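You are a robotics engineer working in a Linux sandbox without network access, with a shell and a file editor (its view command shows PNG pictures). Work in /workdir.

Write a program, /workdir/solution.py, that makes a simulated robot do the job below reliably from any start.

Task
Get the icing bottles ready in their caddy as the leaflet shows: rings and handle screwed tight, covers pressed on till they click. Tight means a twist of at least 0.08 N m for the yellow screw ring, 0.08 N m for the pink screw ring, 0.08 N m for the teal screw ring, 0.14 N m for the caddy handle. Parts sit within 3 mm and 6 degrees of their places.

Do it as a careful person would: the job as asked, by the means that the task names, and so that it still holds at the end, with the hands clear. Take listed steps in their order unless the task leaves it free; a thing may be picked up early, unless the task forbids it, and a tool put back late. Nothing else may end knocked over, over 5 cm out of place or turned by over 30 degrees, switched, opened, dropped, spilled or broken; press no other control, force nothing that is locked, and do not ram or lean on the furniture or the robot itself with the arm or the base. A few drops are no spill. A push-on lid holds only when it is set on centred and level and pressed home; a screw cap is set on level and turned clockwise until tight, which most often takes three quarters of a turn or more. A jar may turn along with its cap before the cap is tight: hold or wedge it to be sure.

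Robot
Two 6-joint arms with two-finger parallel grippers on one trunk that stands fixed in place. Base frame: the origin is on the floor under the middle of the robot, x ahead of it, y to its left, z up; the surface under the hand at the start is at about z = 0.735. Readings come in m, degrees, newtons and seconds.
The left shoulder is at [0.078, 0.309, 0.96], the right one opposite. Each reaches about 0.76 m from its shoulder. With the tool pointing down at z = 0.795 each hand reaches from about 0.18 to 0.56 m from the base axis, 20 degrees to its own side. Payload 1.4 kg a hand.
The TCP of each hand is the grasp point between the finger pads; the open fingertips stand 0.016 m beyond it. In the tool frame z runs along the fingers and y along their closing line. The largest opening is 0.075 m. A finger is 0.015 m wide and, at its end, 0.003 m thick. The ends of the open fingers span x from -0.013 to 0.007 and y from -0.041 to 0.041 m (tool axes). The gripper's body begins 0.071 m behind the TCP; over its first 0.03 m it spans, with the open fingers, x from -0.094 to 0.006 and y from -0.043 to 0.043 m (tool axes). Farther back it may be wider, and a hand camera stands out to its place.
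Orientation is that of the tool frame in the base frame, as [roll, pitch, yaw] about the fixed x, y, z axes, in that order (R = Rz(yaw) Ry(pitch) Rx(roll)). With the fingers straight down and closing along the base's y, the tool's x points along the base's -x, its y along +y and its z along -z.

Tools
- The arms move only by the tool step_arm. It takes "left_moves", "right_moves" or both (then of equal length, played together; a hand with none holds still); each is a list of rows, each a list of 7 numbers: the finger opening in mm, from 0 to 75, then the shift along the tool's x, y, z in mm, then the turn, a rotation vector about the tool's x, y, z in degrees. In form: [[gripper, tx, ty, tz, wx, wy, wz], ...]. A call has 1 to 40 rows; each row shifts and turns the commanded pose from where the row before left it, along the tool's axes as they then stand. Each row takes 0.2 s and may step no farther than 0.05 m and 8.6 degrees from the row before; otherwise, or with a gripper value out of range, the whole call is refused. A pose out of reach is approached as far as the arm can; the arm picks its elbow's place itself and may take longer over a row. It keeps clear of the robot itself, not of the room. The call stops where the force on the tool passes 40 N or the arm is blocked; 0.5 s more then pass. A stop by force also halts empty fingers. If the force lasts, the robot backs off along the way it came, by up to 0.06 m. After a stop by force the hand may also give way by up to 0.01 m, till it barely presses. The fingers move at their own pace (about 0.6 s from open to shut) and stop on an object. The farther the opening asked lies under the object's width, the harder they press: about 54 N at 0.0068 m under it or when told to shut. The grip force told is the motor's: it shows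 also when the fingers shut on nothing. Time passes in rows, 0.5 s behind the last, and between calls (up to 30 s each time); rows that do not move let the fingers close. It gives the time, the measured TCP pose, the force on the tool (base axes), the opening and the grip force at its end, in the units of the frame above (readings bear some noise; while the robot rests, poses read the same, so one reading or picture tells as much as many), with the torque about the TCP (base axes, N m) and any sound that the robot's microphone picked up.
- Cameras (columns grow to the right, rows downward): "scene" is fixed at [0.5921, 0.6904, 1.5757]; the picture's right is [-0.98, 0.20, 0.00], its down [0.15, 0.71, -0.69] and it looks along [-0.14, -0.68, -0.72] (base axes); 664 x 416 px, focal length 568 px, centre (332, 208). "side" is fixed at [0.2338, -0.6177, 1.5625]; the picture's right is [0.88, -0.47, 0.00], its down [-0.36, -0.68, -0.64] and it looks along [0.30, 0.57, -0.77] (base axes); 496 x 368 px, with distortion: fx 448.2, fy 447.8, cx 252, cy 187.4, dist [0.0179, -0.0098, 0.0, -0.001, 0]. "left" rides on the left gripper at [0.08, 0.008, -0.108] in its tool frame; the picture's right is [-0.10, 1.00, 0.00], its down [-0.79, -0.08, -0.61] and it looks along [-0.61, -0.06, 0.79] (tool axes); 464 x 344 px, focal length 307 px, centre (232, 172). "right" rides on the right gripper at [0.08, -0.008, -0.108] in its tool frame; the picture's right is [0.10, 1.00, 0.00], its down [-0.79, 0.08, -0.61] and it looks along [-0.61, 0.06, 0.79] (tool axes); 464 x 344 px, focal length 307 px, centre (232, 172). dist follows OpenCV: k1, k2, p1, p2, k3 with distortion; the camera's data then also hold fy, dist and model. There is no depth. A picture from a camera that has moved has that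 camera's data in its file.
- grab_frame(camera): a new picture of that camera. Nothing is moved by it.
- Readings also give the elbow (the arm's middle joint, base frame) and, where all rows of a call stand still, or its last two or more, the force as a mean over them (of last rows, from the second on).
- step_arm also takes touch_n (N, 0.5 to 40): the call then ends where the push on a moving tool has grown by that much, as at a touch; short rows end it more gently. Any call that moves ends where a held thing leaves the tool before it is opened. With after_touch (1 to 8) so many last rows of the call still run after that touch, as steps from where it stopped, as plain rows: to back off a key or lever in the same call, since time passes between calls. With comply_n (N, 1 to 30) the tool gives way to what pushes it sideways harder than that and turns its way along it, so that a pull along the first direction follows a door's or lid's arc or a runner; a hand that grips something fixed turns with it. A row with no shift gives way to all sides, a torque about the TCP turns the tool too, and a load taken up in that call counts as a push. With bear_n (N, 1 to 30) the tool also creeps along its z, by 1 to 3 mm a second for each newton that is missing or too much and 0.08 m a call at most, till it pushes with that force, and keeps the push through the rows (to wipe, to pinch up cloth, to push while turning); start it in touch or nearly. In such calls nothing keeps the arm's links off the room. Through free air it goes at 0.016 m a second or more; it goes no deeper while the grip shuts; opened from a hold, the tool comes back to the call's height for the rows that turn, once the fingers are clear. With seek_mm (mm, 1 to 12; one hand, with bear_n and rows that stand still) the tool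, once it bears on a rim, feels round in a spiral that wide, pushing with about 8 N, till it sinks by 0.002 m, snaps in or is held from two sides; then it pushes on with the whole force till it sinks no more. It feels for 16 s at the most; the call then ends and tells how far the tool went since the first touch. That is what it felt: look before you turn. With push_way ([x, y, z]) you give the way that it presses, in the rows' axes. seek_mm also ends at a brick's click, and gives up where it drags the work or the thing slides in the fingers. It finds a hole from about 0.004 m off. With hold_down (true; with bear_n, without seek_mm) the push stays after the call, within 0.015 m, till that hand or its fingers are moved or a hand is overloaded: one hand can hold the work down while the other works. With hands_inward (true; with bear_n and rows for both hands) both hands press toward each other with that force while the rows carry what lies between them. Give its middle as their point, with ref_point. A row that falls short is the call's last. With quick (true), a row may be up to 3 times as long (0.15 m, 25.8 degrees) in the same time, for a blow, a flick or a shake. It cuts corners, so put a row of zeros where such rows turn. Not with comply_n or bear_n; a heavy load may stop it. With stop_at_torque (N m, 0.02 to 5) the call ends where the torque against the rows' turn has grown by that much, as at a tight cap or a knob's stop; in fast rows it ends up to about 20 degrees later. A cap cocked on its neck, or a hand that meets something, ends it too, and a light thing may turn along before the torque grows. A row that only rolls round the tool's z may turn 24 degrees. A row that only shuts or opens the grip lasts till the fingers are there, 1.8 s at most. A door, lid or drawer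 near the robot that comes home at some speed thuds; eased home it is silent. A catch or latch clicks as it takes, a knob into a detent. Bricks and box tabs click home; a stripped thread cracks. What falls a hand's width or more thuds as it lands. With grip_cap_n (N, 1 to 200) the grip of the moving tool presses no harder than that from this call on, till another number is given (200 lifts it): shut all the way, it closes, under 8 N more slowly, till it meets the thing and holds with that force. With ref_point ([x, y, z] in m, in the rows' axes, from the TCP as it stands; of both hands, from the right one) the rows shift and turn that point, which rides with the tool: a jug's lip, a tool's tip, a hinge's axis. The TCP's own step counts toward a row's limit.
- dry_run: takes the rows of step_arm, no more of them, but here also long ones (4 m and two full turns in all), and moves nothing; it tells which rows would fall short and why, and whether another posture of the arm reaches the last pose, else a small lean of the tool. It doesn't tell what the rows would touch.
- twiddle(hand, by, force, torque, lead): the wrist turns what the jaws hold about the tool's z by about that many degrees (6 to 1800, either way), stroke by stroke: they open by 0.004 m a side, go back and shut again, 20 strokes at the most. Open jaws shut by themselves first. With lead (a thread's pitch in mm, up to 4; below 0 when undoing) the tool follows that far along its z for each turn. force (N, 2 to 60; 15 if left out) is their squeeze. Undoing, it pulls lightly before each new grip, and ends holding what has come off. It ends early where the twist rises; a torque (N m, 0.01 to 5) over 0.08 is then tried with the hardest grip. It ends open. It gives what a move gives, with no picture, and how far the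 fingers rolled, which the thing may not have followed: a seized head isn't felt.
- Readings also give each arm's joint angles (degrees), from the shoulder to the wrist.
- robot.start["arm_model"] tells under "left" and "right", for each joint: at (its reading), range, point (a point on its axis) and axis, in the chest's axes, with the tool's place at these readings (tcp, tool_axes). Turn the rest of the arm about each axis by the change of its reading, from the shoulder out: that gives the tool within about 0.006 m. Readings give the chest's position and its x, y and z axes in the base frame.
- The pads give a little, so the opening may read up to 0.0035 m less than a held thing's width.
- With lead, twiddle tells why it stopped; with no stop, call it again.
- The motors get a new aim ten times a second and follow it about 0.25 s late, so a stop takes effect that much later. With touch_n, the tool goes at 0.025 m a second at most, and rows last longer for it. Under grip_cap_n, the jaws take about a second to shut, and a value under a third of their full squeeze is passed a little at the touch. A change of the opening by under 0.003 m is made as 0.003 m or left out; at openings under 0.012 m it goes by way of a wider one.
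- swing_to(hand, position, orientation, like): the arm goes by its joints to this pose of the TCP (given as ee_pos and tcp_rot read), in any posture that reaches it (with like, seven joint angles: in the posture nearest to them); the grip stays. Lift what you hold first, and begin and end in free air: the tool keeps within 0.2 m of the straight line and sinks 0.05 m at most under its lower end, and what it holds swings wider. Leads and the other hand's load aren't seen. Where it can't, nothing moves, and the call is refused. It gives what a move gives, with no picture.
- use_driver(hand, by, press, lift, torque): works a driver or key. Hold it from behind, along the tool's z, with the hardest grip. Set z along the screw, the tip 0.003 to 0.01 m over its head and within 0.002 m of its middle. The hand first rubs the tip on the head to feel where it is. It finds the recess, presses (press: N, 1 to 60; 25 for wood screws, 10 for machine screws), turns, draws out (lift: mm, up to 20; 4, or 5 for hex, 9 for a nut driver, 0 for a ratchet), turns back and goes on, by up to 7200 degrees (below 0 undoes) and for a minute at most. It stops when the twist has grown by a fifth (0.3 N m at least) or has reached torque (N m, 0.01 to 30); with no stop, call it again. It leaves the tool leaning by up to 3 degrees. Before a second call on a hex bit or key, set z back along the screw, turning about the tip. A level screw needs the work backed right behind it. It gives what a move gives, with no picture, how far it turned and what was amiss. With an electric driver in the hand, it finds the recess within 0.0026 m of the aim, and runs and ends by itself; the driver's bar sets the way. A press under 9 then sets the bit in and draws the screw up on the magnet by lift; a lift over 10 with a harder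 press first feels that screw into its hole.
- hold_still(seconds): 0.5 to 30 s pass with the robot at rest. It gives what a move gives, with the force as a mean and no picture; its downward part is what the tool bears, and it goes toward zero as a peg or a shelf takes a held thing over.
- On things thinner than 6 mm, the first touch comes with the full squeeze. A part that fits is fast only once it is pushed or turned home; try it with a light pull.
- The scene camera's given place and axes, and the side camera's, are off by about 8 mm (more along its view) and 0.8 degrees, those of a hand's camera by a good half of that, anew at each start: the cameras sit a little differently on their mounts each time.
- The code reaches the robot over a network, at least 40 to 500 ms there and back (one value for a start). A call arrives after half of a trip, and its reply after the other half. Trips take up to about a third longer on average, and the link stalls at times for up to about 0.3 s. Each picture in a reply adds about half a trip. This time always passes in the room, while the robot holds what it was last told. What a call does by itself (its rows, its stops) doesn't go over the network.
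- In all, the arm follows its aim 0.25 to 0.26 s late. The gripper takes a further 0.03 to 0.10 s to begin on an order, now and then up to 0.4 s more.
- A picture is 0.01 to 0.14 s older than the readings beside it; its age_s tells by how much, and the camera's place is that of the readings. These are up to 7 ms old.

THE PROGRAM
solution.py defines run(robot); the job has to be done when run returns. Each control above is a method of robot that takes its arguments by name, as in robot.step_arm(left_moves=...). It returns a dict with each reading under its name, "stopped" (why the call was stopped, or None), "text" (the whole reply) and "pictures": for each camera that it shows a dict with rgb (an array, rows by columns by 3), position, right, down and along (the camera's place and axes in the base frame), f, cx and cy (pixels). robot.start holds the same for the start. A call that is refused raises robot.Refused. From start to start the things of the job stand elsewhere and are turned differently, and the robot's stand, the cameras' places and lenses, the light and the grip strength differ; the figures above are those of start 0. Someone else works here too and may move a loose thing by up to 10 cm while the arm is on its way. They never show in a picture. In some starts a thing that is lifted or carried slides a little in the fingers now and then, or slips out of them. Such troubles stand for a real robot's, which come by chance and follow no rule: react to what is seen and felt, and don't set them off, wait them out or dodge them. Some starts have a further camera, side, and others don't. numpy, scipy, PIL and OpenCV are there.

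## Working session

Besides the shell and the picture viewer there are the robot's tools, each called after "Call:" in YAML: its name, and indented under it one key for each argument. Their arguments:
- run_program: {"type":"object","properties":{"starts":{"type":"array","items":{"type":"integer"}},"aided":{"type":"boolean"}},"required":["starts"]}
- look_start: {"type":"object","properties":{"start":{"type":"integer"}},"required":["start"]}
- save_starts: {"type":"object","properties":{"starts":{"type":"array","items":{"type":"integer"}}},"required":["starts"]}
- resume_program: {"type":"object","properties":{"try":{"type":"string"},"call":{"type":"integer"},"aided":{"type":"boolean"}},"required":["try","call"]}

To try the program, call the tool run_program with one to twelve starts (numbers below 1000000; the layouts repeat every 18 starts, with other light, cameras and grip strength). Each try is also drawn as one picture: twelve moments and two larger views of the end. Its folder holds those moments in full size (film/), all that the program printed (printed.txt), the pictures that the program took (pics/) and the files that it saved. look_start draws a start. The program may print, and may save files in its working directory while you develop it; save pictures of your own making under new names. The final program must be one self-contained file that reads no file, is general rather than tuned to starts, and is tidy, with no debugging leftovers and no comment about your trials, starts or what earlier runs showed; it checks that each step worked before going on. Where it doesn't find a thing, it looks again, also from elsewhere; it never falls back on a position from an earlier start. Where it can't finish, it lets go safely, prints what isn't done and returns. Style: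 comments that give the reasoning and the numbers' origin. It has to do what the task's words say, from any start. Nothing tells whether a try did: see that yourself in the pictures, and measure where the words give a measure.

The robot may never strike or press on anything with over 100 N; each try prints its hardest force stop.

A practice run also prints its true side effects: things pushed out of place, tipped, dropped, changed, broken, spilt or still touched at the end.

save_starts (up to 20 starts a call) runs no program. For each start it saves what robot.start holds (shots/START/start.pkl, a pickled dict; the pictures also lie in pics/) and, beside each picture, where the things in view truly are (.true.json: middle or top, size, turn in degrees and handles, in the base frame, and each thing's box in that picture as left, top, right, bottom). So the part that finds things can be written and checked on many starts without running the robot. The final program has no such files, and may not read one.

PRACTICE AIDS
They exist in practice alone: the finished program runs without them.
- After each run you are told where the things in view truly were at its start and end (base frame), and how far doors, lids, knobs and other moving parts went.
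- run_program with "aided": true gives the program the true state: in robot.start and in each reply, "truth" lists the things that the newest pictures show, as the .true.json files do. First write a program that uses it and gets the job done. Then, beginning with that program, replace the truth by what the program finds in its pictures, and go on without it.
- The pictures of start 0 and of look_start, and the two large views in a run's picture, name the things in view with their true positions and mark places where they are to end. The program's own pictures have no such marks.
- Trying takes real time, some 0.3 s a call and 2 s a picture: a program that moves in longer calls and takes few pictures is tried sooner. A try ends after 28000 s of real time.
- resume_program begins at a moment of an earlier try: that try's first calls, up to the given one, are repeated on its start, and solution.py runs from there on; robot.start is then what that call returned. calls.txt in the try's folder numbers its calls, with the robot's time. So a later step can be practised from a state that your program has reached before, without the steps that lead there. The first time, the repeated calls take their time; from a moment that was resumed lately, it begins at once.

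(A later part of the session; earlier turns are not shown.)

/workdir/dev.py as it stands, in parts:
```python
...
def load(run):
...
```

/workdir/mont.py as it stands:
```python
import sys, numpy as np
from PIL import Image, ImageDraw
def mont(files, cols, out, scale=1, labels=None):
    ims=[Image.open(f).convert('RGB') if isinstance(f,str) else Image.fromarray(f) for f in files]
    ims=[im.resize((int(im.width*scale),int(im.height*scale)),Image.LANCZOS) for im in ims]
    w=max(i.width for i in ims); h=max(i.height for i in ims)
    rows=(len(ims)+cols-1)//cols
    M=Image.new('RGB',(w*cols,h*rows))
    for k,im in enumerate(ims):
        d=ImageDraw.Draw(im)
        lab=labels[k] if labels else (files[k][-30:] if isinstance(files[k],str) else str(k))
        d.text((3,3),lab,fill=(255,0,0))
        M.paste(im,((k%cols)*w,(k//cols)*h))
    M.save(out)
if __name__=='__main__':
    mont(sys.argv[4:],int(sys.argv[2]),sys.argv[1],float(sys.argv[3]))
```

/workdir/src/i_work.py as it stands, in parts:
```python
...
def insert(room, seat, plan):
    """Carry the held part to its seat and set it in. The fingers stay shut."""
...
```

Call:
run_program:
  starts: [736,737,738,739,740,741,742,743,744,745]
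  aided: false

```text
start 736: the program ran to its end; ended at 2790 s after 1232 calls; force stops 0; side effects: none; picture: runs/036_start736/film.png
truly, at the start (base frame, m): bottle caddy middle [0.531, 0.039, 0.756], turned -89.0 degrees; yellow icing bottle middle [0.547, 0.326, 0.786], turned -106.0 degrees; piping nozzle middle [0.486, 0.184, 0.752], turned 165.0 degrees; pink icing bottle middle [0.43, 0.236, 0.786], turned -104.0 degrees; piping nozzle middle [0.672, -0.16, 0.752], turned -109.0 degrees; teal icing bottle middle [0.379, -0.042, 0.786], turned -58.0 degrees; piping nozzle middle [0.693, 0.088, 0.752], turned -73.0 degrees; nozzle brush middle [0.441, 0.295, 0.796], turned -90.0 degrees; yellow screw ring middle [0.406, -0.19, 0.743], turned 159.0 degrees; nozzle cover middle [0.552, -0.347, 0.746], turned 117.0 degrees; pink screw ring middle [0.566, -0.169, 0.743], turned 172.0 degrees; nozzle cover middle [0.401, -0.358, 0.746], turned 173.0 degrees; teal screw ring middle [0.392, -0.119, 0.743], turned 138.0 degrees; nozzle cover middle [0.512, -0.19, 0.746], turned -171.0 degrees; caddy handle middle [0.653, 0.276, 0.747], turned -51.0 degrees; white guide ring middle [0.435, -0.42, 0.743], turned -90.0 degrees
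truly, at the end (base frame, m): bottle caddy middle [0.531, 0.04, 0.756], turned -89.0 degrees; yellow icing bottle middle [0.504, 0.084, 0.794], turned -91.0 degrees; piping nozzle middle [0.583, 0.04, 0.854], turned 131.0 degrees; pink icing bottle middle [0.583, 0.041, 0.794], turned 180.0 degrees; piping nozzle middle [0.506, -0.006, 0.854], turned -65.0 degrees; teal icing bottle middle [0.506, -0.006, 0.794], turned 0.0 degrees; piping nozzle middle [0.504, 0.084, 0.854], turned -75.0 degrees; nozzle brush middle [0.463, 0.038, 0.799], turned -130.0 degrees; yellow screw ring middle [0.504, 0.084, 0.834], turned -45.0 degrees; nozzle cover middle [0.506, -0.006, 0.858], turned 141.0 degrees; pink screw ring middle [0.583, 0.041, 0.834], turned -61.0 degrees; nozzle cover middle [0.583, 0.04, 0.858], turned 169.0 degrees; teal screw ring middle [0.506, -0.006, 0.834], turned -84.0 degrees; nozzle cover middle [0.504, 0.084, 0.858], turned 133.0 degrees; caddy handle middle [0.531, 0.04, 0.847], turned -162.0 degrees; white guide ring middle [0.435, -0.42, 0.743], turned -90.0 degrees
Trying again, as the teal ring is not where it was.
Trying again, as the handle is not where it was.
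Done: every part is in its place, screwed tight or clicked on.

start 737: the program ran to its end; ended at 2493 s after 1093 calls; force stops 0; side effects: none; picture: runs/036_start737/film.png
truly, at the start (base frame, m): bottle caddy middle [0.507, -0.068, 0.756], turned -93.0 degrees; yellow icing bottle middle [0.695, 0.172, 0.786], turned -143.0 degrees; piping nozzle middle [0.384, -0.285, 0.752], turned -82.0 degrees; pink icing bottle middle [0.486, 0.077, 0.786], turned -83.0 degrees; piping nozzle middle [0.516, -0.31, 0.752], turned 55.0 degrees; teal icing bottle middle [0.29, -0.082, 0.786], turned 35.0 degrees; piping nozzle middle [0.386, -0.412, 0.752], turned 16.0 degrees; nozzle brush middle [0.341, 0.195, 0.796], turned -90.0 degrees; yellow screw ring middle [0.273, 0.009, 0.743], turned -168.0 degrees; nozzle cover middle [0.462, -0.208, 0.746], turned -115.0 degrees; pink screw ring middle [0.491, -0.439, 0.743], turned 73.0 degrees; nozzle cover middle [0.564, -0.223, 0.746], turned 156.0 degrees; teal screw ring middle [0.352, -0.206, 0.743], turned 167.0 degrees; nozzle cover middle [0.317, -0.378, 0.746], turned -169.0 degrees; caddy handle middle [0.524, 0.209, 0.747], turned 6.0 degrees; black spacer middle [0.45, -0.5, 0.743], turned -90.0 degrees
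truly, at the end (base frame, m): bottle caddy middle [0.507, -0.068, 0.756], turned -93.0 degrees; yellow icing bottle middle [0.484, -0.021, 0.794], turned 174.0 degrees; piping nozzle middle [0.483, -0.021, 0.854], turned 142.0 degrees; pink icing bottle middle [0.559, -0.071, 0.794], turned -96.0 degrees; piping nozzle middle [0.478, -0.111, 0.854], turned -9.0 degrees; teal icing bottle middle [0.478, -0.111, 0.794], turned -96.0 degrees; piping nozzle middle [0.559, -0.071, 0.854], turned 95.0 degrees; nozzle brush middle [0.439, -0.064, 0.799], turned 37.0 degrees; yellow screw ring middle [0.484, -0.021, 0.834], turned -115.0 degrees; nozzle cover middle [0.478, -0.111, 0.858], turned -171.0 degrees; pink screw ring middle [0.559, -0.071, 0.834], turned -176.0 degrees; nozzle cover middle [0.559, -0.071, 0.858], turned 174.0 degrees; teal screw ring middle [0.478, -0.111, 0.834], turned -150.0 degrees; nozzle cover middle [0.483, -0.021, 0.858], turned 109.0 degrees; caddy handle middle [0.507, -0.068, 0.847], turned 157.0 degrees; white guide ring middle [0.335, -0.52, 0.743], turned -90.0 degrees
Done: every part is in its place, screwed tight or clicked on.

start 738: the program ran to its end; ended at 2898 s after 1162 calls; force stops 0; side effects: none; picture: runs/036_start738/film.png
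truly, at the start (base frame, m): bottle caddy middle [0.49, 0.035, 0.756], turned -90.0 degrees; yellow icing bottle middle [0.538, 0.288, 0.786], turned -37.0 degrees; piping nozzle middle [0.662, -0.21, 0.752], turned 56.0 degrees; pink icing bottle middle [0.642, 0.082, 0.786], turned 37.0 degrees; piping nozzle middle [0.633, 0.207, 0.752], turned 69.0 degrees; teal icing bottle middle [0.454, 0.198, 0.786], turned 18.0 degrees; piping nozzle middle [0.712, -0.298, 0.752], turned 48.0 degrees; nozzle brush middle [0.391, 0.295, 0.796], turned -90.0 degrees; yellow screw ring middle [0.597, -0.165, 0.743], turned -16.0 degrees; nozzle cover middle [0.351, -0.11, 0.746], turned 19.0 degrees; pink screw ring middle [0.394, -0.316, 0.743], turned -30.0 degrees; nozzle cover middle [0.421, -0.244, 0.746], turned 32.0 degrees; teal screw ring middle [0.433, -0.163, 0.743], turned -159.0 degrees; nozzle cover middle [0.485, -0.287, 0.746], turned 154.0 degrees; caddy handle middle [0.307, 0.151, 0.746], turned -128.0 degrees; white guide ring middle [0.385, -0.42, 0.743], turned -90.0 degrees
truly, at the end (base frame, m): bottle caddy middle [0.492, 0.037, 0.756], turned -92.0 degrees; yellow icing bottle middle [0.468, 0.083, 0.794], turned -2.0 degrees; piping nozzle middle [0.545, 0.035, 0.854], turned 83.0 degrees; pink icing bottle middle [0.544, 0.035, 0.794], turned 86.0 degrees; piping nozzle middle [0.464, -0.007, 0.854], turned 25.0 degrees; teal icing bottle middle [0.465, -0.007, 0.794], turned -4.0 degrees; piping nozzle middle [0.468, 0.082, 0.854], turned 80.0 degrees; nozzle brush middle [0.424, 0.039, 0.799], turned -142.0 degrees; yellow screw ring middle [0.468, 0.083, 0.834], turned 155.0 degrees; nozzle cover middle [0.545, 0.035, 0.858], turned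 -180.0 degrees; pink screw ring middle [0.544, 0.035, 0.834], turned 74.0 degrees; nozzle cover middle [0.464, -0.007, 0.858], turned -96.0 degrees; teal screw ring middle [0.465, -0.007, 0.834], turned -54.0 degrees; nozzle cover middle [0.468, 0.082, 0.858], turned 120.0 degrees; caddy handle middle [0.492, 0.037, 0.847], turned -177.0 degrees; white guide ring middle [0.385, -0.42, 0.743], turned -90.0 degrees
Trying again, as the right arm was stopped on its way: stopped in row 8 (right hand): the held thing left the tool; the commanded pose is now the measured one.
Trying again, as the handle is not where it was.
Done: every part is in its place, screwed tight or clicked on.

start 739: the program ran to its end; ended at 2454 s after 1054 calls; force stops 0; side effects: none; picture: runs/036_start739/film.png
truly, at the start (base frame, m): bottle caddy middle [0.44, 0.035, 0.756], turned -90.0 degrees; yellow icing bottle middle [0.593, 0.101, 0.786], turned -18.0 degrees; piping nozzle middle [0.471, -0.196, 0.752], turned -153.0 degrees; pink icing bottle middle [0.424, -0.13, 0.786], turned -127.0 degrees; piping nozzle middle [0.239, -0.212, 0.752], turned -127.0 degrees; teal icing bottle middle [0.574, -0.069, 0.786], turned -88.0 degrees; piping nozzle middle [0.304, -0.107, 0.752], turned -91.0 degrees; nozzle brush middle [0.341, 0.295, 0.796], turned -90.0 degrees; yellow screw ring middle [0.296, 0.056, 0.743], turned 115.0 degrees; nozzle cover middle [0.471, -0.245, 0.746], turned -129.0 degrees; pink screw ring middle [0.35, -0.202, 0.743], turned -102.0 degrees; nozzle cover middle [0.263, -0.062, 0.746], turned 38.0 degrees; teal screw ring middle [0.395, -0.275, 0.743], turned -119.0 degrees; nozzle cover middle [0.54, -0.231, 0.746],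 turned 147.0 degrees; caddy handle middle [0.412, 0.2, 0.747], turned -8.0 degrees; white guide ring middle [0.335, -0.42, 0.743], turned -90.0 degrees
truly, at the end (base frame, m): bottle caddy middle [0.44, 0.035, 0.756], turned -90.0 degrees; yellow icing bottle middle [0.414, 0.08, 0.794], turned -2.0 degrees; piping nozzle middle [0.415, -0.01, 0.854], turned 64.0 degrees; pink icing bottle middle [0.492, 0.035, 0.794], turned 178.0 degrees; piping nozzle middle [0.415, 0.08, 0.854], turned -23.0 degrees; teal icing bottle middle [0.414, -0.01, 0.794], turned -92.0 degrees; piping nozzle middle [0.493, 0.035, 0.854], turned -69.0 degrees; nozzle brush middle [0.372, 0.036, 0.799], turned 23.0 degrees; yellow screw ring middle [0.414, 0.08, 0.834], turned -28.0 degrees; nozzle cover middle [0.415, -0.01, 0.858], turned -159.0 degrees; pink screw ring middle [0.492, 0.035, 0.834], turned 113.0 degrees; nozzle cover middle [0.493, 0.035, 0.858], turned -179.0 degrees; teal screw ring middle [0.414, -0.01, 0.834], turned 0.0 degrees; nozzle cover middle [0.415, 0.08, 0.858], turned 108.0 degrees; caddy handle middle [0.44, 0.035, 0.847], turned -73.0 degrees; white guide ring middle [0.335, -0.42, 0.743], turned -90.0 degrees
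Done: every part is in its place, screwed tight or clicked on.

start 740: the program ran to its end; ended at 3005 s after 1222 calls; force stops 0; side effects: none; picture: runs/036_start740/film.png
truly, at the start (base frame, m): bottle caddy middle [0.54, 0.035, 0.756], turned -90.0 degrees; yellow icing bottle middle [0.469, 0.181, 0.786], turned -53.0 degrees; piping nozzle middle [0.339, 0.022, 0.752], turned 3.0 degrees; pink icing bottle middle [0.357, 0.185, 0.786], turned -158.0 degrees; piping nozzle middle [0.381, -0.01, 0.752], turned -84.0 degrees; teal icing bottle middle [0.62, 0.192, 0.786], turned 104.0 degrees; piping nozzle middle [0.389, 0.05, 0.752], turned 57.0 degrees; nozzle brush middle [0.441, 0.295, 0.796], turned -90.0 degrees; yellow screw ring middle [0.608, -0.296, 0.743], turned 62.0 degrees; nozzle cover middle [0.343, -0.121, 0.746], turned 36.0 degrees; pink screw ring middle [0.379, -0.242, 0.743], turned 173.0 degrees; nozzle cover middle [0.49, -0.232, 0.746], turned -112.0 degrees; teal screw ring middle [0.732, -0.207, 0.743], turned 177.0 degrees; nozzle cover middle [0.725, 0.048, 0.746], turned -112.0 degrees; caddy handle middle [0.625, 0.324, 0.746], turned 41.0 degrees; white guide ring middle [0.435, -0.42, 0.743], turned -90.0 degrees
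truly, at the end (base frame, m): bottle caddy middle [0.54, 0.035, 0.756], turned -90.0 degrees; yellow icing bottle middle [0.514, 0.08, 0.794], turned -2.0 degrees; piping nozzle middle [0.515, 0.08, 0.854], turned 44.0 degrees; pink icing bottle middle [0.592, 0.035, 0.794], turned -92.0 degrees; piping nozzle middle [0.514, -0.01, 0.854], turned -82.0 degrees; teal icing bottle middle [0.514, -0.01, 0.794], turned 89.0 degrees; piping nozzle middle [0.592, 0.035, 0.854], turned 151.0 degrees; nozzle brush middle [0.472, 0.036, 0.799], turned -131.0 degrees; yellow screw ring middle [0.514, 0.08, 0.834], turned -125.0 degrees; nozzle cover middle [0.592, 0.035, 0.858], turned 154.0 degrees; pink screw ring middle [0.592, 0.035, 0.834], turned -31.0 degrees; nozzle cover middle [0.515, 0.08, 0.858], turned 69.0 degrees; teal screw ring middle [0.514, -0.01, 0.834], turned -59.0 degrees; nozzle cover middle [0.514, -0.01, 0.858], turned 143.0 degrees; caddy handle middle [0.54, 0.035, 0.847], turned 161.0 degrees; white guide ring middle [0.435, -0.42, 0.743], turned -90.0 degrees
Done: every part is in its place, screwed tight or clicked on.

start 741: the program ran to its end; ended at 2658 s after 1114 calls; force stops 0; side effects: none; picture: runs/036_start741/film.png
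truly, at the start (base frame, m): bottle caddy middle [0.427, 0.005, 0.756], turned -85.0 degrees; yellow icing bottle middle [0.338, 0.195, 0.786], turned -12.0 degrees; piping nozzle middle [0.494, 0.18, 0.752], turned 108.0 degrees; pink icing bottle middle [0.271, 0.083, 0.786], turned 63.0 degrees; piping nozzle middle [0.519, -0.311, 0.752], turned 51.0 degrees; teal icing bottle middle [0.418, 0.198, 0.786], turned 119.0 degrees; piping nozzle middle [0.564, 0.107, 0.752], turned -172.0 degrees; nozzle brush middle [0.341, 0.295, 0.796], turned -90.0 degrees; yellow screw ring middle [0.496, -0.147, 0.743], turned 180.0 degrees; nozzle cover middle [0.608, -0.079, 0.746], turned -95.0 degrees; pink screw ring middle [0.307, -0.264, 0.743], turned -118.0 degrees; nozzle cover middle [0.413, -0.181, 0.746], turned 24.0 degrees; teal screw ring middle [0.283, -0.072, 0.743], turned -73.0 degrees; nozzle cover middle [0.361, -0.177, 0.746], turned -4.0 degrees; caddy handle middle [0.604, 0.203, 0.747], turned 119.0 degrees; white guide ring middle [0.335, -0.42, 0.743], turned -90.0 degrees
truly, at the end (base frame, m): bottle caddy middle [0.427, 0.005, 0.756], turned -85.0 degrees; yellow icing bottle middle [0.397, 0.048, 0.794], turned 93.0 degrees; piping nozzle middle [0.397, 0.048, 0.854], turned 92.0 degrees; pink icing bottle middle [0.479, 0.01, 0.794], turned -177.0 degrees; piping nozzle middle [0.479, 0.01, 0.854], turned -113.0 degrees; teal icing bottle middle [0.405, -0.042, 0.794], turned 3.0 degrees; piping nozzle middle [0.405, -0.041, 0.854], turned 162.0 degrees; nozzle brush middle [0.359, 0.0, 0.799], turned 44.0 degrees; yellow screw ring middle [0.397, 0.048, 0.834], turned -48.0 degrees; nozzle cover middle [0.479, 0.01, 0.858], turned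 4.0 degrees; pink screw ring middle [0.479, 0.01, 0.834], turned -50.0 degrees; nozzle cover middle [0.405, -0.041, 0.858], turned 165.0 degrees; teal screw ring middle [0.405, -0.042, 0.834], turned 2.0 degrees; nozzle cover middle [0.397, 0.048, 0.858], turned 113.0 degrees; caddy handle middle [0.427, 0.005, 0.847], turned -126.0 degrees; white guide ring middle [0.335, -0.42, 0.743], turned -90.0 degrees
Trying again, as the fingers did not get round the pink ring.
Trying again, as the teal ring is not where it was.
Done: every part is in its place, screwed tight or clicked on.

start 742: the program ran to its end; ended at 3464 s after 1374 calls; force stops 0; side effects: none; picture: runs/036_start742/film.png
truly, at the start (base frame, m): bottle caddy middle [0.595, -0.001, 0.756], turned -92.0 degrees; yellow icing bottle middle [0.401, 0.09, 0.786], turned -66.0 degrees; piping nozzle middle [0.603, -0.281, 0.752], turned -31.0 degrees; pink icing bottle middle [0.445, -0.101, 0.786], turned -140.0 degrees; piping nozzle middle [0.425, -0.328, 0.752], turned 168.0 degrees; teal icing bottle middle [0.749, -0.152, 0.786], turned -137.0 degrees; piping nozzle middle [0.412, -0.016, 0.752], turned -32.0 degrees; nozzle brush middle [0.491, 0.245, 0.796], turned -90.0 degrees; yellow screw ring middle [0.629, -0.214, 0.743], turned -88.0 degrees; nozzle cover middle [0.524, -0.364, 0.746], turned 9.0 degrees; pink screw ring middle [0.491, -0.243, 0.743], turned -85.0 degrees; nozzle cover middle [0.668, -0.13, 0.746], turned 179.0 degrees; teal screw ring middle [0.458, -0.385, 0.743], turned -147.0 degrees; nozzle cover middle [0.579, -0.351, 0.746], turned -4.0 degrees; caddy handle middle [0.597, 0.164, 0.747], turned 15.0 degrees; white guide ring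 middle [0.485, -0.47, 0.743], turned -90.0 degrees
truly, at the end (base frame, m): bottle caddy middle [0.595, -0.001, 0.756], turned -92.0 degrees; yellow icing bottle middle [0.57, 0.045, 0.794], turned -4.0 degrees; piping nozzle middle [0.567, -0.045, 0.854], turned 14.0 degrees; pink icing bottle middle [0.646, -0.003, 0.794], turned -94.0 degrees; piping nozzle middle [0.571, 0.045, 0.854], turned -98.0 degrees; teal icing bottle middle [0.567, -0.045, 0.794], turned -94.0 degrees; piping nozzle middle [0.647, -0.003, 0.854], turned -26.0 degrees; nozzle brush middle [0.526, 0.001, 0.799], turned -135.0 degrees; yellow screw ring middle [0.57, 0.045, 0.834], turned 24.0 degrees; nozzle cover middle [0.567, -0.045, 0.858], turned 108.0 degrees; pink screw ring middle [0.646, -0.003, 0.834], turned 98.0 degrees; nozzle cover middle [0.647, -0.003, 0.858], turned 142.0 degrees; teal screw ring middle [0.567, -0.045, 0.834], turned -4.0 degrees; nozzle cover middle [0.571, 0.045, 0.858], turned 34.0 degrees; caddy handle middle [0.595, -0.001, 0.847], turned -166.0 degrees; white guide ring middle [0.485, -0.47, 0.743], turned -90.0 degrees
Trying again, as the yellow ring is not where it was.
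Done: every part is in its place, screwed tight or clicked on.

start 743: the program ran to its end; ended at 2959 s after 1156 calls; force stops 0; side effects: none; picture: runs/036_start743/film.png
truly, at the start (base frame, m): bottle caddy middle [0.522, 0.12, 0.756], turned -84.0 degrees; yellow icing bottle middle [0.654, 0.314, 0.786], turned -9.0 degrees; piping nozzle middle [0.636, -0.086, 0.752], turned 26.0 degrees; pink icing bottle middle [0.336, 0.26, 0.786], turned 33.0 degrees; piping nozzle middle [0.311, 0.13, 0.752], turned 30.0 degrees; teal icing bottle middle [0.514, 0.27, 0.786], turned -67.0 degrees; piping nozzle middle [0.564, -0.202, 0.752], turned -117.0 degrees; nozzle brush middle [0.391, 0.345, 0.796], turned -90.0 degrees; yellow screw ring middle [0.662, -0.144, 0.743], turned -33.0 degrees; nozzle cover middle [0.339, -0.036, 0.746], turned -154.0 degrees; pink screw ring middle [0.317, -0.166, 0.743], turned 16.0 degrees; nozzle cover middle [0.475, -0.219, 0.746], turned -30.0 degrees; teal screw ring middle [0.514, -0.146, 0.743], turned -83.0 degrees; nozzle cover middle [0.491, -0.064, 0.746], turned 122.0 degrees; caddy handle middle [0.661, 0.128, 0.747], turned -92.0 degrees; white guide ring middle [0.385, -0.37, 0.743], turned -90.0 degrees
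truly, at the end (base frame, m): bottle caddy middle [0.522, 0.121, 0.756], turned -84.0 degrees; yellow icing bottle middle [0.492, 0.163, 0.794], turned 4.0 degrees; piping nozzle middle [0.501, 0.074, 0.854], turned 38.0 degrees; pink icing bottle middle [0.574, 0.126, 0.794], turned -176.0 degrees; teal icing bottle middle [0.501, 0.073, 0.794], turned 4.0 degrees; piping nozzle middle [0.492, 0.163, 0.854], turned -78.0 degrees; nozzle brush middle [0.455, 0.114, 0.799], turned 135.0 degrees; yellow screw ring middle [0.492, 0.163, 0.834], turned 118.0 degrees; nozzle cover middle [0.574, 0.126, 0.858], turned 135.0 degrees; pink screw ring middle [0.574, 0.126, 0.834], turned 177.0 degrees; nozzle cover middle [0.492, 0.163, 0.858], turned 114.0 degrees; teal screw ring middle [0.501, 0.073, 0.834], turned 23.0 degrees; nozzle cover middle [0.501, 0.074, 0.858], turned 85.0 degrees; caddy handle middle [0.522, 0.121, 0.847], turned -64.0 degrees; white guide ring middle [0.385, -0.37, 0.743], turned -90.0 degrees; purple wave ring middle [0.45, -0.435, 0.743], turned -90.0 degrees
Trying again, as the nozzle is not where it was.
Done: every part is in its place, screwed tight or clicked on.

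start 744: the program ran to its end; ended at 2765 s after 1122 calls; force stops 0; side effects: none; picture: runs/036_start744/film.png
truly, at the start (base frame, m): bottle caddy middle [0.49, 0.135, 0.756], turned -90.0 degrees; yellow icing bottle middle [0.362, 0.307, 0.786], turned -86.0 degrees; piping nozzle middle [0.36, 0.251, 0.752], turned -171.0 degrees; pink icing bottle middle [0.296, 0.105, 0.786], turned -14.0 degrees; piping nozzle middle [0.628, -0.226, 0.752], turned 75.0 degrees; teal icing bottle middle [0.532, 0.324, 0.786], turned -83.0 degrees; piping nozzle middle [0.558, -0.249, 0.752], turned 122.0 degrees; nozzle brush middle [0.391, 0.395, 0.796], turned -90.0 degrees; yellow screw ring middle [0.355, 0.101, 0.743], turned -179.0 degrees; nozzle cover middle [0.624, 0.092, 0.746], turned 123.0 degrees; pink screw ring middle [0.535, -0.132, 0.743], turned -170.0 degrees; nozzle cover middle [0.477, -0.085, 0.746], turned -174.0 degrees; teal screw ring middle [0.304, -0.114, 0.743], turned -180.0 degrees; nozzle cover middle [0.356, -0.147, 0.746], turned 33.0 degrees; caddy handle middle [0.662, 0.201, 0.747], turned -59.0 degrees; white guide ring middle [0.385, -0.32, 0.743], turned -90.0 degrees
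truly, at the end (base frame, m): bottle caddy middle [0.49, 0.135, 0.756], turned -90.0 degrees; yellow icing bottle middle [0.465, 0.18, 0.794], turned 88.0 degrees; pink icing bottle middle [0.542, 0.135, 0.794], turned 177.0 degrees; piping nozzle middle [0.464, 0.18, 0.854], turned 110.0 degrees; teal icing bottle middle [0.464, 0.09, 0.794], turned -92.0 degrees; piping nozzle middle [0.464, 0.09, 0.854], turned 164.0 degrees; nozzle brush middle [0.423, 0.136, 0.799], turned 30.0 degrees; yellow screw ring middle [0.465, 0.18, 0.834], turned 148.0 degrees; nozzle cover middle [0.464, 0.09, 0.858], turned 119.0 degrees; pink screw ring middle [0.542, 0.135, 0.834], turned -27.0 degrees; nozzle cover middle [0.543, 0.135, 0.858], turned 1.0 degrees; teal screw ring middle [0.464, 0.09, 0.834], turned -45.0 degrees; nozzle cover middle [0.464, 0.18, 0.858], turned 108.0 degrees; caddy handle middle [0.49, 0.135, 0.847], turned -169.0 degrees; white guide ring middle [0.385, -0.32, 0.743], turned -90.0 degrees; roller handle middle [0.49, -0.5, 0.842], turned -90.0 degrees
Done: every part is in its place, screwed tight or clicked on.

start 745: the program ran to its end; ended at 3268 s after 1396 calls; force stops 0; side effects: none; picture: runs/036_start745/film.png
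truly, at the start (base frame, m): bottle caddy middle [0.44, -0.065, 0.756], turned -90.0 degrees; yellow icing bottle middle [0.566, 0.187, 0.786], turned 122.0 degrees; piping nozzle middle [0.629, -0.317, 0.752], turned 24.0 degrees; pink icing bottle middle [0.249, 0.113, 0.786], turned 38.0 degrees; piping nozzle middle [0.249, -0.358, 0.752], turned 115.0 degrees; teal icing bottle middle [0.448, 0.12, 0.786], turned 10.0 degrees; piping nozzle middle [0.48, -0.207, 0.752], turned -119.0 degrees; nozzle brush middle [0.341, 0.195, 0.796], turned -90.0 degrees; yellow screw ring middle [0.606, -0.041, 0.743], turned 67.0 degrees; nozzle cover middle [0.623, -0.14, 0.746], turned -5.0 degrees; pink screw ring middle [0.283, -0.157, 0.743], turned -71.0 degrees; nozzle cover middle [0.525, -0.271, 0.746], turned 85.0 degrees; teal screw ring middle [0.403, -0.301, 0.743], turned -116.0 degrees; nozzle cover middle [0.289, -0.235, 0.746], turned -154.0 degrees; caddy handle middle [0.35, 0.113, 0.747], turned -47.0 degrees; white guide ring middle [0.335, -0.52, 0.743], turned -90.0 degrees
truly, at the end (base frame, m): bottle caddy middle [0.44, -0.065, 0.756], turned -90.0 degrees; yellow icing bottle middle [0.414, -0.02, 0.794], turned 178.0 degrees; piping nozzle middle [0.414, -0.11, 0.854], turned 94.0 degrees; pink icing bottle middle [0.492, -0.066, 0.794], turned 0.0 degrees; piping nozzle middle [0.492, -0.066, 0.854], turned -139.0 degrees; teal icing bottle middle [0.414, -0.11, 0.794], turned 88.0 degrees; piping nozzle middle [0.415, -0.02, 0.854], turned -64.0 degrees; nozzle brush middle [0.372, -0.064, 0.799], turned 46.0 degrees; yellow screw ring middle [0.414, -0.02, 0.834], turned -158.0 degrees; nozzle cover middle [0.492, -0.066, 0.858],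 turned 170.0 degrees; pink screw ring middle [0.492, -0.066, 0.834], turned -32.0 degrees; nozzle cover middle [0.415, -0.02, 0.858], turned 100.0 degrees; teal screw ring middle [0.414, -0.11, 0.834], turned -60.0 degrees; nozzle cover middle [0.414, -0.11, 0.858], turned 150.0 degrees; caddy handle middle [0.44, -0.065, 0.847], turned -109.0 degrees; white guide ring middle [0.335, -0.52, 0.743], turned -90.0 degrees
Trying again, as the right arm was stopped on its way: stopped in row 10 (right hand): the held thing left the tool; the commanded pose is now the measured one.
Trying again, as the nozzle is not where it was.
Trying again, as the nozzle is not where it was.
Trying again, as the nozzle is not where it was.
Trying again, as the nozzle is not where it was.
Done: every part is in its place, screwed tight or clicked on.
```

```bash
cd /workdir; md5sum solution.py old/solution_036.py runs/036_start743/solution.py; ls runs/036_start743 runs/036_start743/film; for s in 736 737 738 739 740 741 742 743 744 745; do echo $s $(grep -ci "click\|snap" runs/036_start$s/calls.txt) $(grep -ci "thud\|crack" runs/036_start$s/calls.txt); done; tail -3 runs/036_start743/calls.txt | cut -c1-300
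```

```text
7fa298cfbf24bef73d1928f0197a6c02  solution.py
7fa298cfbf24bef73d1928f0197a6c02  old/solution_036.py
7fa298cfbf24bef73d1928f0197a6c02  runs/036_start743/solution.py
runs/036_start743:
calls.txt
film
film.png
pics
printed.txt
solution.py

runs/036_start743/film:
00_0s.png
01_48s.png
02_124s.png
03_211s.png
04_386s.png
05_753s.png
06_931s.png
07_1283s.png
08_1584s.png
09_1958s.png
10_2685s.png
11_2959s.png
736 0 0
737 0 0
738 0 0
739 0 0
740 0 0
741 0 0
742 0 0
743 0 0
744 0 0
745 0 0
1154 2947.5 s step_arm
1155 2953.9 s step_arm
1156 2958.6 s step_arm
```

View /workdir/runs/036_start743/film.png

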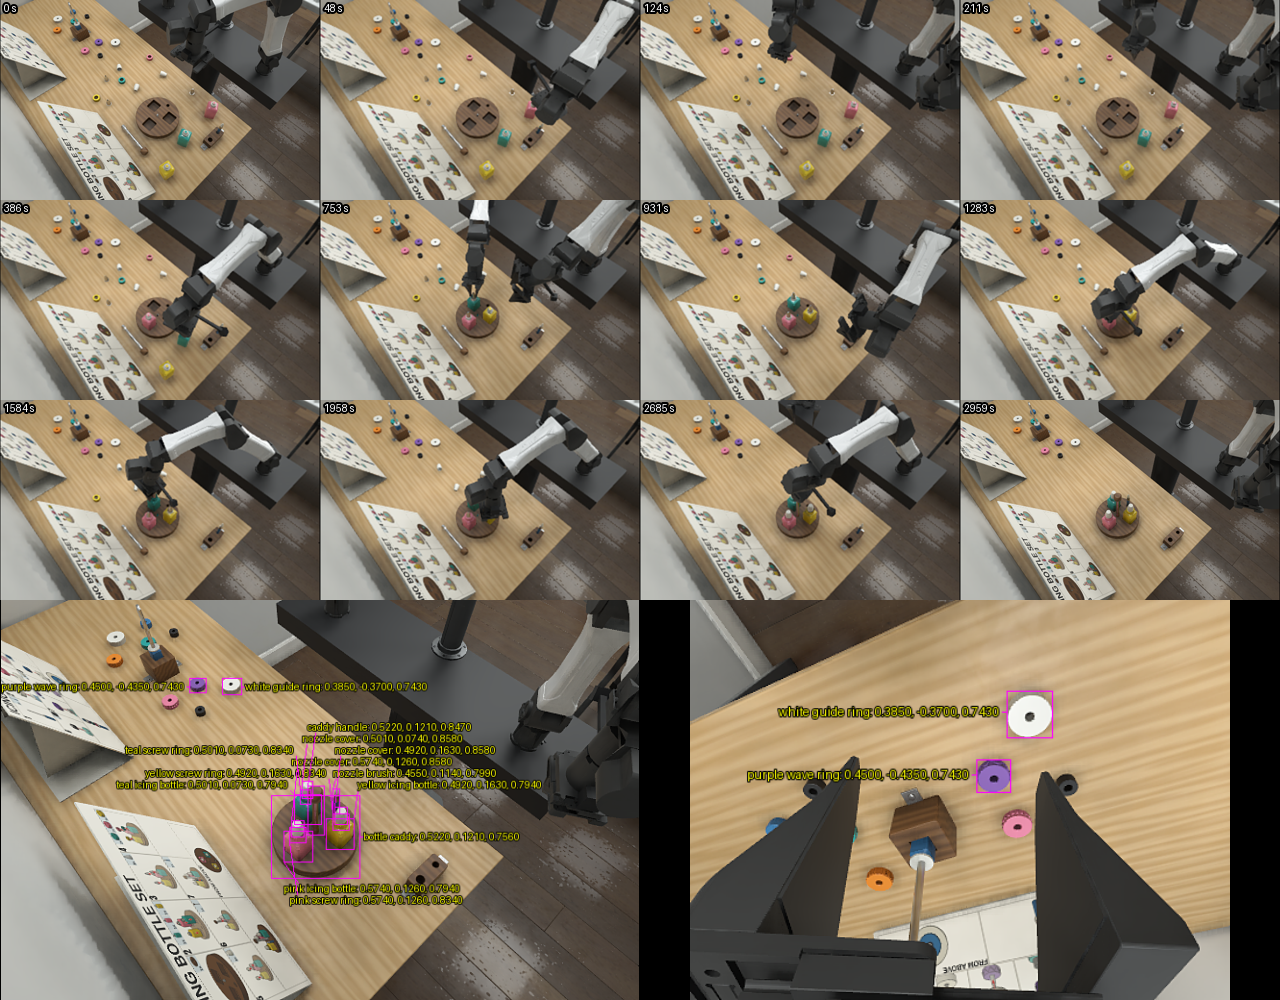

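View /workdir/runs/036_start744/film.png

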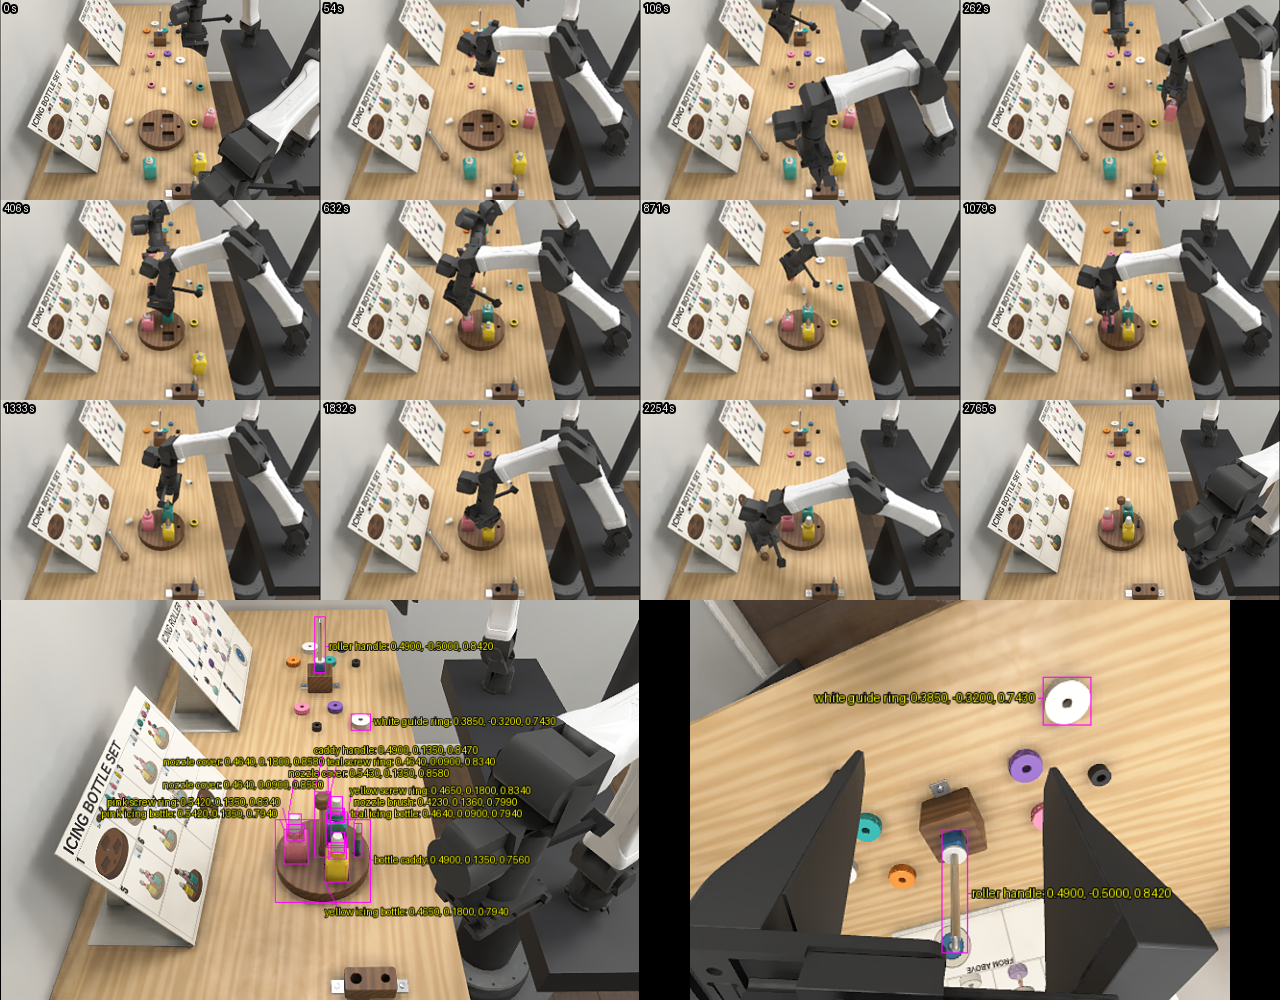

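```bash
cd /workdir && cat tmp/mm.py | head -20; ls runs/036_start743/pics | head -5; ls runs/036_start743/pics | wc -l; for s in 743 744; do echo == $s; awk '$2>1000 && $2<1330 && /grab_frame/' runs/036_start$s/calls.txt | tr '\n' ';' | cut -c1-900; echo; done; for s in 738 745; do echo == $s; grep -n "left the tool\|stopped" runs/036_start$s/calls.txt | head -3; done; cat runs/036_start745/printed.txt
```

```text
import sys; sys.path.insert(0,'/workdir')
from mont import *
run,cols,scale=sys.argv[1],int(sys.argv[2]),float(sys.argv[3])
F=['/workdir/runs/%s/pics/%03d_%s.png'%(run,int(a[:-1]),{'L':'left','R':'right'}[a[-1]]) for a in sys.argv[4:]]
mont([np.array(Image.open(f).convert('RGB'))[::-1,::-1].copy() for f in F],cols,'/workdir/tmp/m.png',scale,sys.argv[4:])
000_left.json
000_left.png
000_right.json
000_right.png
000_scene.json
552
== 743
457 1001.6 s grab_frame;458 1002.0 s grab_frame;470 1031.6 s grab_frame;472 1034.2 s grab_frame;474 1036.8 s grab_frame;553 1295.8 s grab_frame;554 1296.2 s grab_frame;559 1311.5 s grab_frame;561 1313.9 s grab_frame;563 1316.2 s grab_frame;568 1325.5 s grab_frame;

== 744
531 1181.5 s grab_frame;532 1181.7 s grab_frame;538 1200.0 s grab_frame;540 1201.9 s grab_frame;542 1203.9 s grab_frame;549 1218.3 s grab_frame;556 1238.4 s grab_frame;557 1238.7 s grab_frame;559 1241.7 s grab_frame;560 1241.9 s grab_frame;564 1250.2 s grab_frame;565 1250.5 s grab_frame;575 1276.5 s grab_frame;577 1278.7 s grab_frame;579 1281.2 s grab_frame;

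== 738
== 745
Trying again, as the right arm was stopped on its way: stopped in row 10 (right hand): the held thing left the tool; the commanded pose is now the measured one.
Trying again, as the nozzle is not where it was.
Trying again, as the nozzle is not where it was.
Trying again, as the nozzle is not where it was.
Trying again, as the nozzle is not where it was.
Done: every part is in its place, screwed tight or clicked on.
```

```bash
cd /workdir && python3 - <<'EOF'
import sys,glob,json,re
sys.path.insert(0,'/workdir')
from mont import *
ims=[];labels=[]
for s,xy,ns in (('743',(0.574,0.126),(553,554,474)),('744',(0.542,0.135),(531,532,565))):
    for n in ns:
        for f in glob.glob(f'runs/036_start{s}/pics/{n:03d}_*.png'):
            j=json.load(open(f[:-4]+'.json')); im=np.array(Image.open(f).convert('RGB'))
            d=np.array([*xy,0.845])-np.array(j['position']); z=d@j['along']
            u,v=j['cx']+j['f']*(d@j['right'])/z, j['cy']+j['f']*(d@j['down'])/z
            w=0.07*j['f']/z; M=np.array([[1,0,-(u-w)],[0,1,-(v-w)]])*130/w
            import cv2
            ims.append(cv2.warpAffine(im,M,(260,260),flags=cv2.INTER_CUBIC)[::-1,::-1].copy()); labels.append(f'{s} {n}')
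mont(ims,3,'tmp/m.png',1,labels)
EOF
python3 - <<'EOF'
import re
for s in (738,745):
    L=[l.split() for l in open(f'/workdir/runs/036_start{s}/calls.txt')]
    print(s,[(a[0],a[1],round(float(b[1])-float(a[1]))) for a,b in zip(L,L[1:]) if a[0].isdigit() and float(b[1])-float(a[1])>20][:40])
EOF
```

```text
738 [('127', '241.1', 36)]
745 [('115', '184.7', 34), ('325', '632.6', 29), ('375', '756.5', 29), ('425', '880.6', 29), ('476', '1010.1', 32)]
```

View /workdir/tmp/m.png

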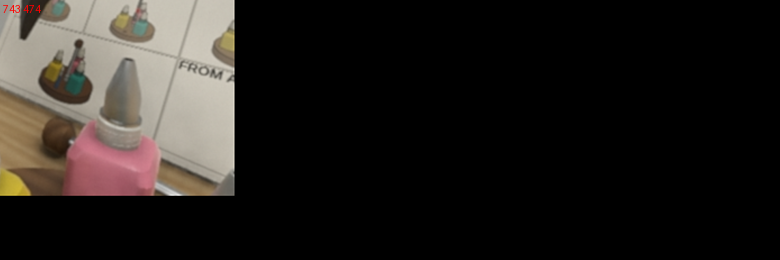

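View /workdir/runs/036_start745/film.png

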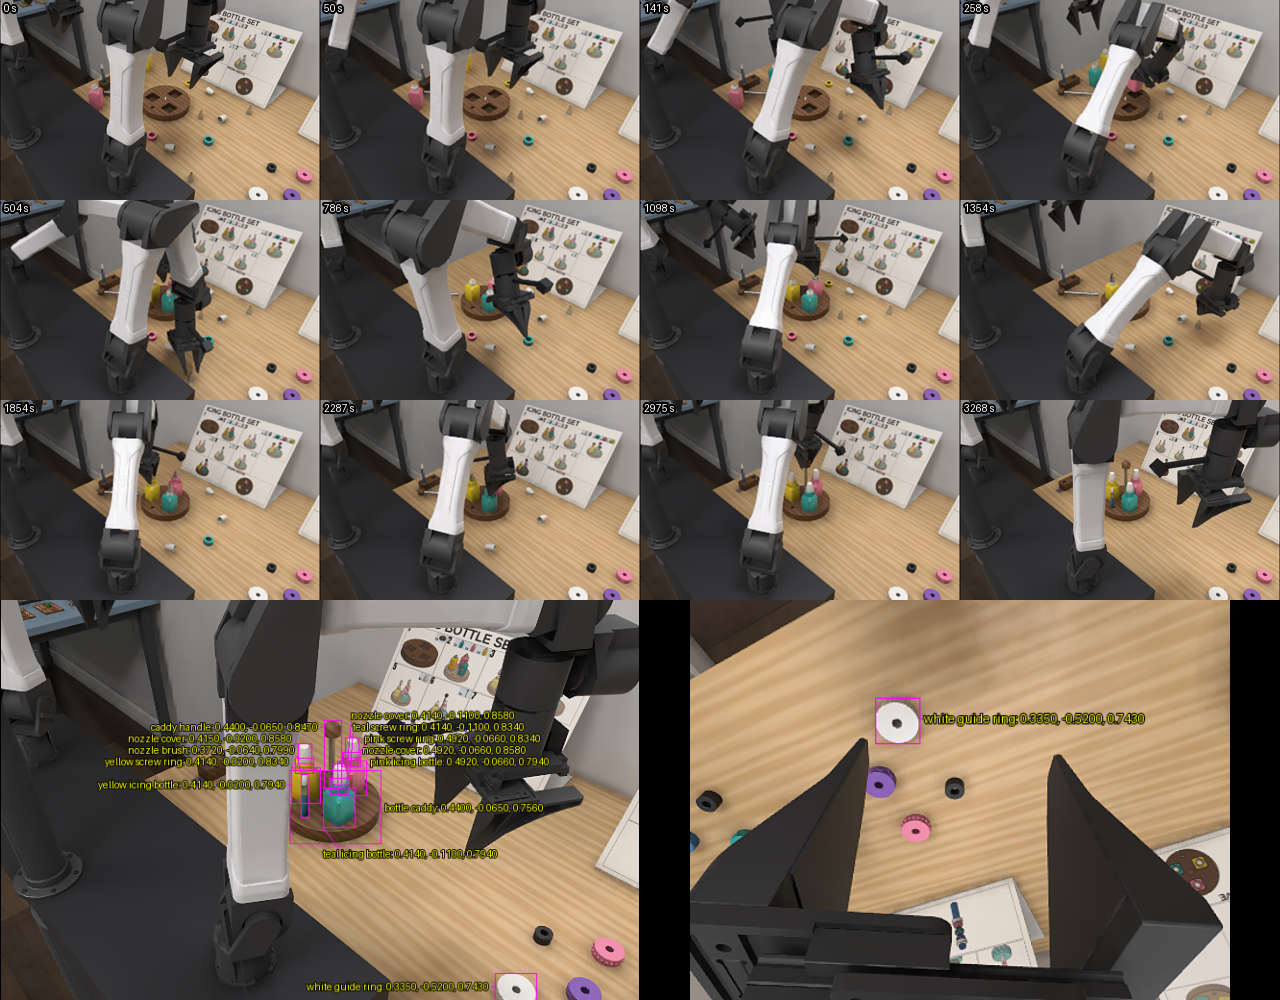

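View /workdir/runs/036_start738/film.png

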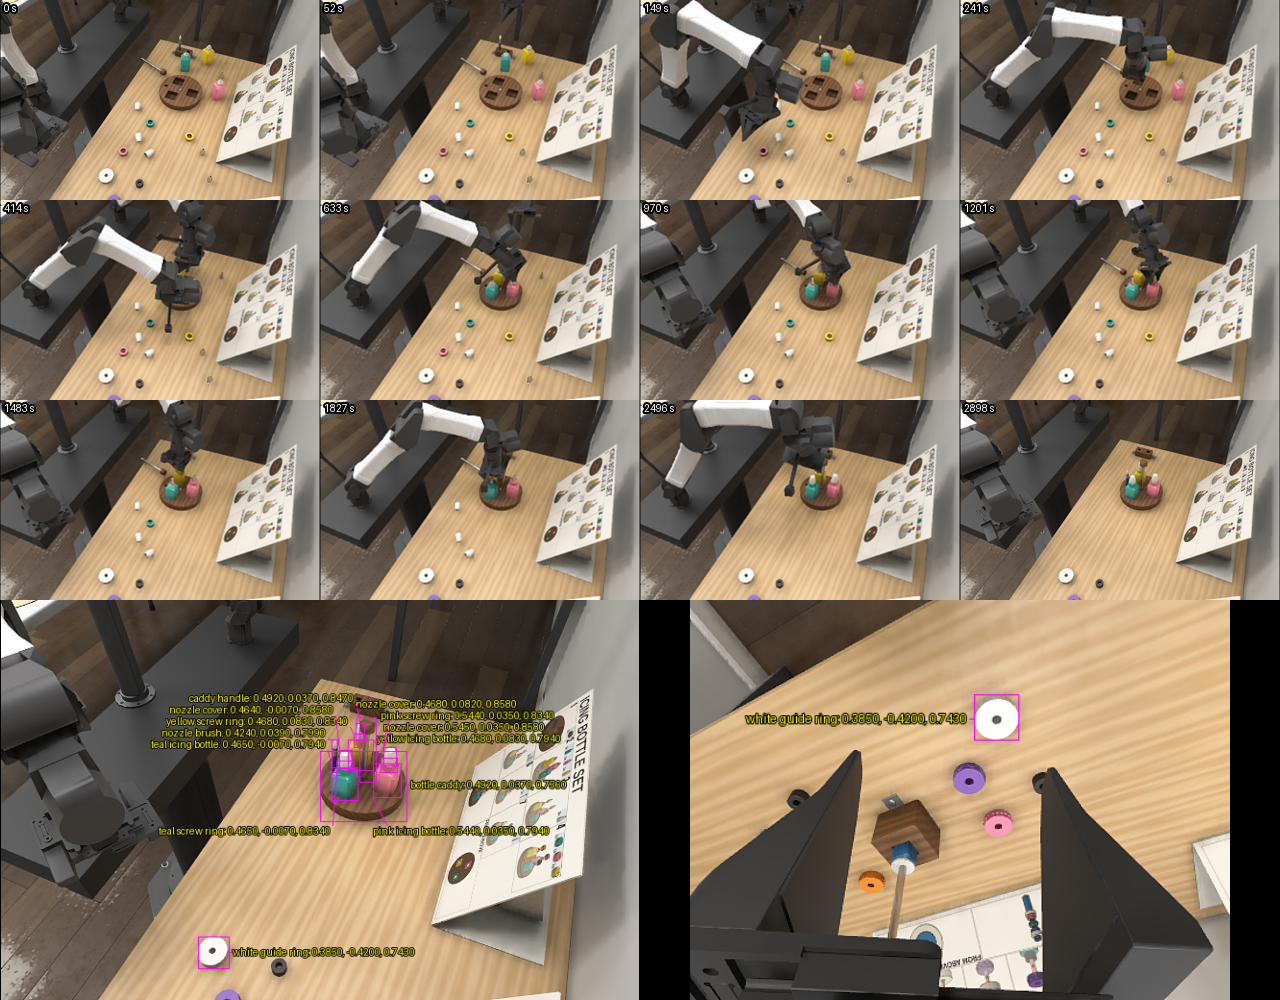

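```bash
cd /workdir && python3 - <<'EOF'
import sys,glob,json,cv2
sys.path.insert(0,'/workdir')
from mont import *
ims=[];labels=[]
for s,xy,lo,hi in (('743',(0.574,0.126),475,800),('744',(0.542,0.135),430,790)):
    C=[]
    for f in sorted(glob.glob(f'runs/036_start{s}/pics/*.png'),key=lambda f:int(f.split('/')[-1].split('_')[0])):
        n=int(f.split('/')[-1].split('_')[0])
        if not lo<=n<=hi: continue
        j=json.load(open(f[:-4]+'.json'))
        d=np.array([*xy,0.845])-np.array(j['position']); z=d@j['along']
        u,v=j['cx']+j['f']*(d@j['right'])/z, j['cy']+j['f']*(d@j['down'])/z
        if 0.05<z<0.33 and 40<u<420 and 30<v<240: C.append((f,n,u,v,0.06*j['f']/z))
    for k in np.linspace(0,len(C)-1,14).astype(int):
        f,n,u,v,w=C[k]; im=np.array(Image.open(f).convert('RGB')); M=np.array([[1,0,-(u-w)],[0,1,-(v-w)]])*90/w
        ims.append(cv2.warpAffine(im,M,(180,180),flags=cv2.INTER_CUBIC)[::-1,::-1].copy()); labels.append(f'{s} {n}')
mont(ims,7,'tmp/m.png',1,labels)
EOF
```

```text
(no output)
```

View /workdir/tmp/m.png

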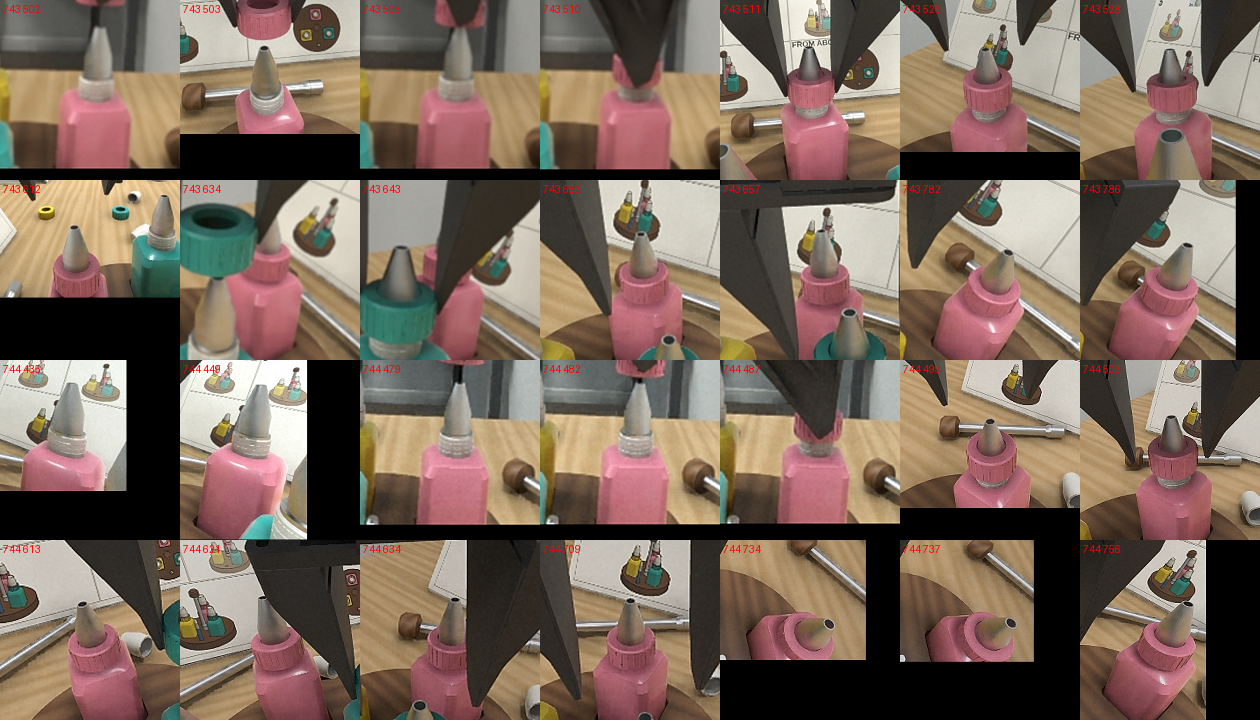

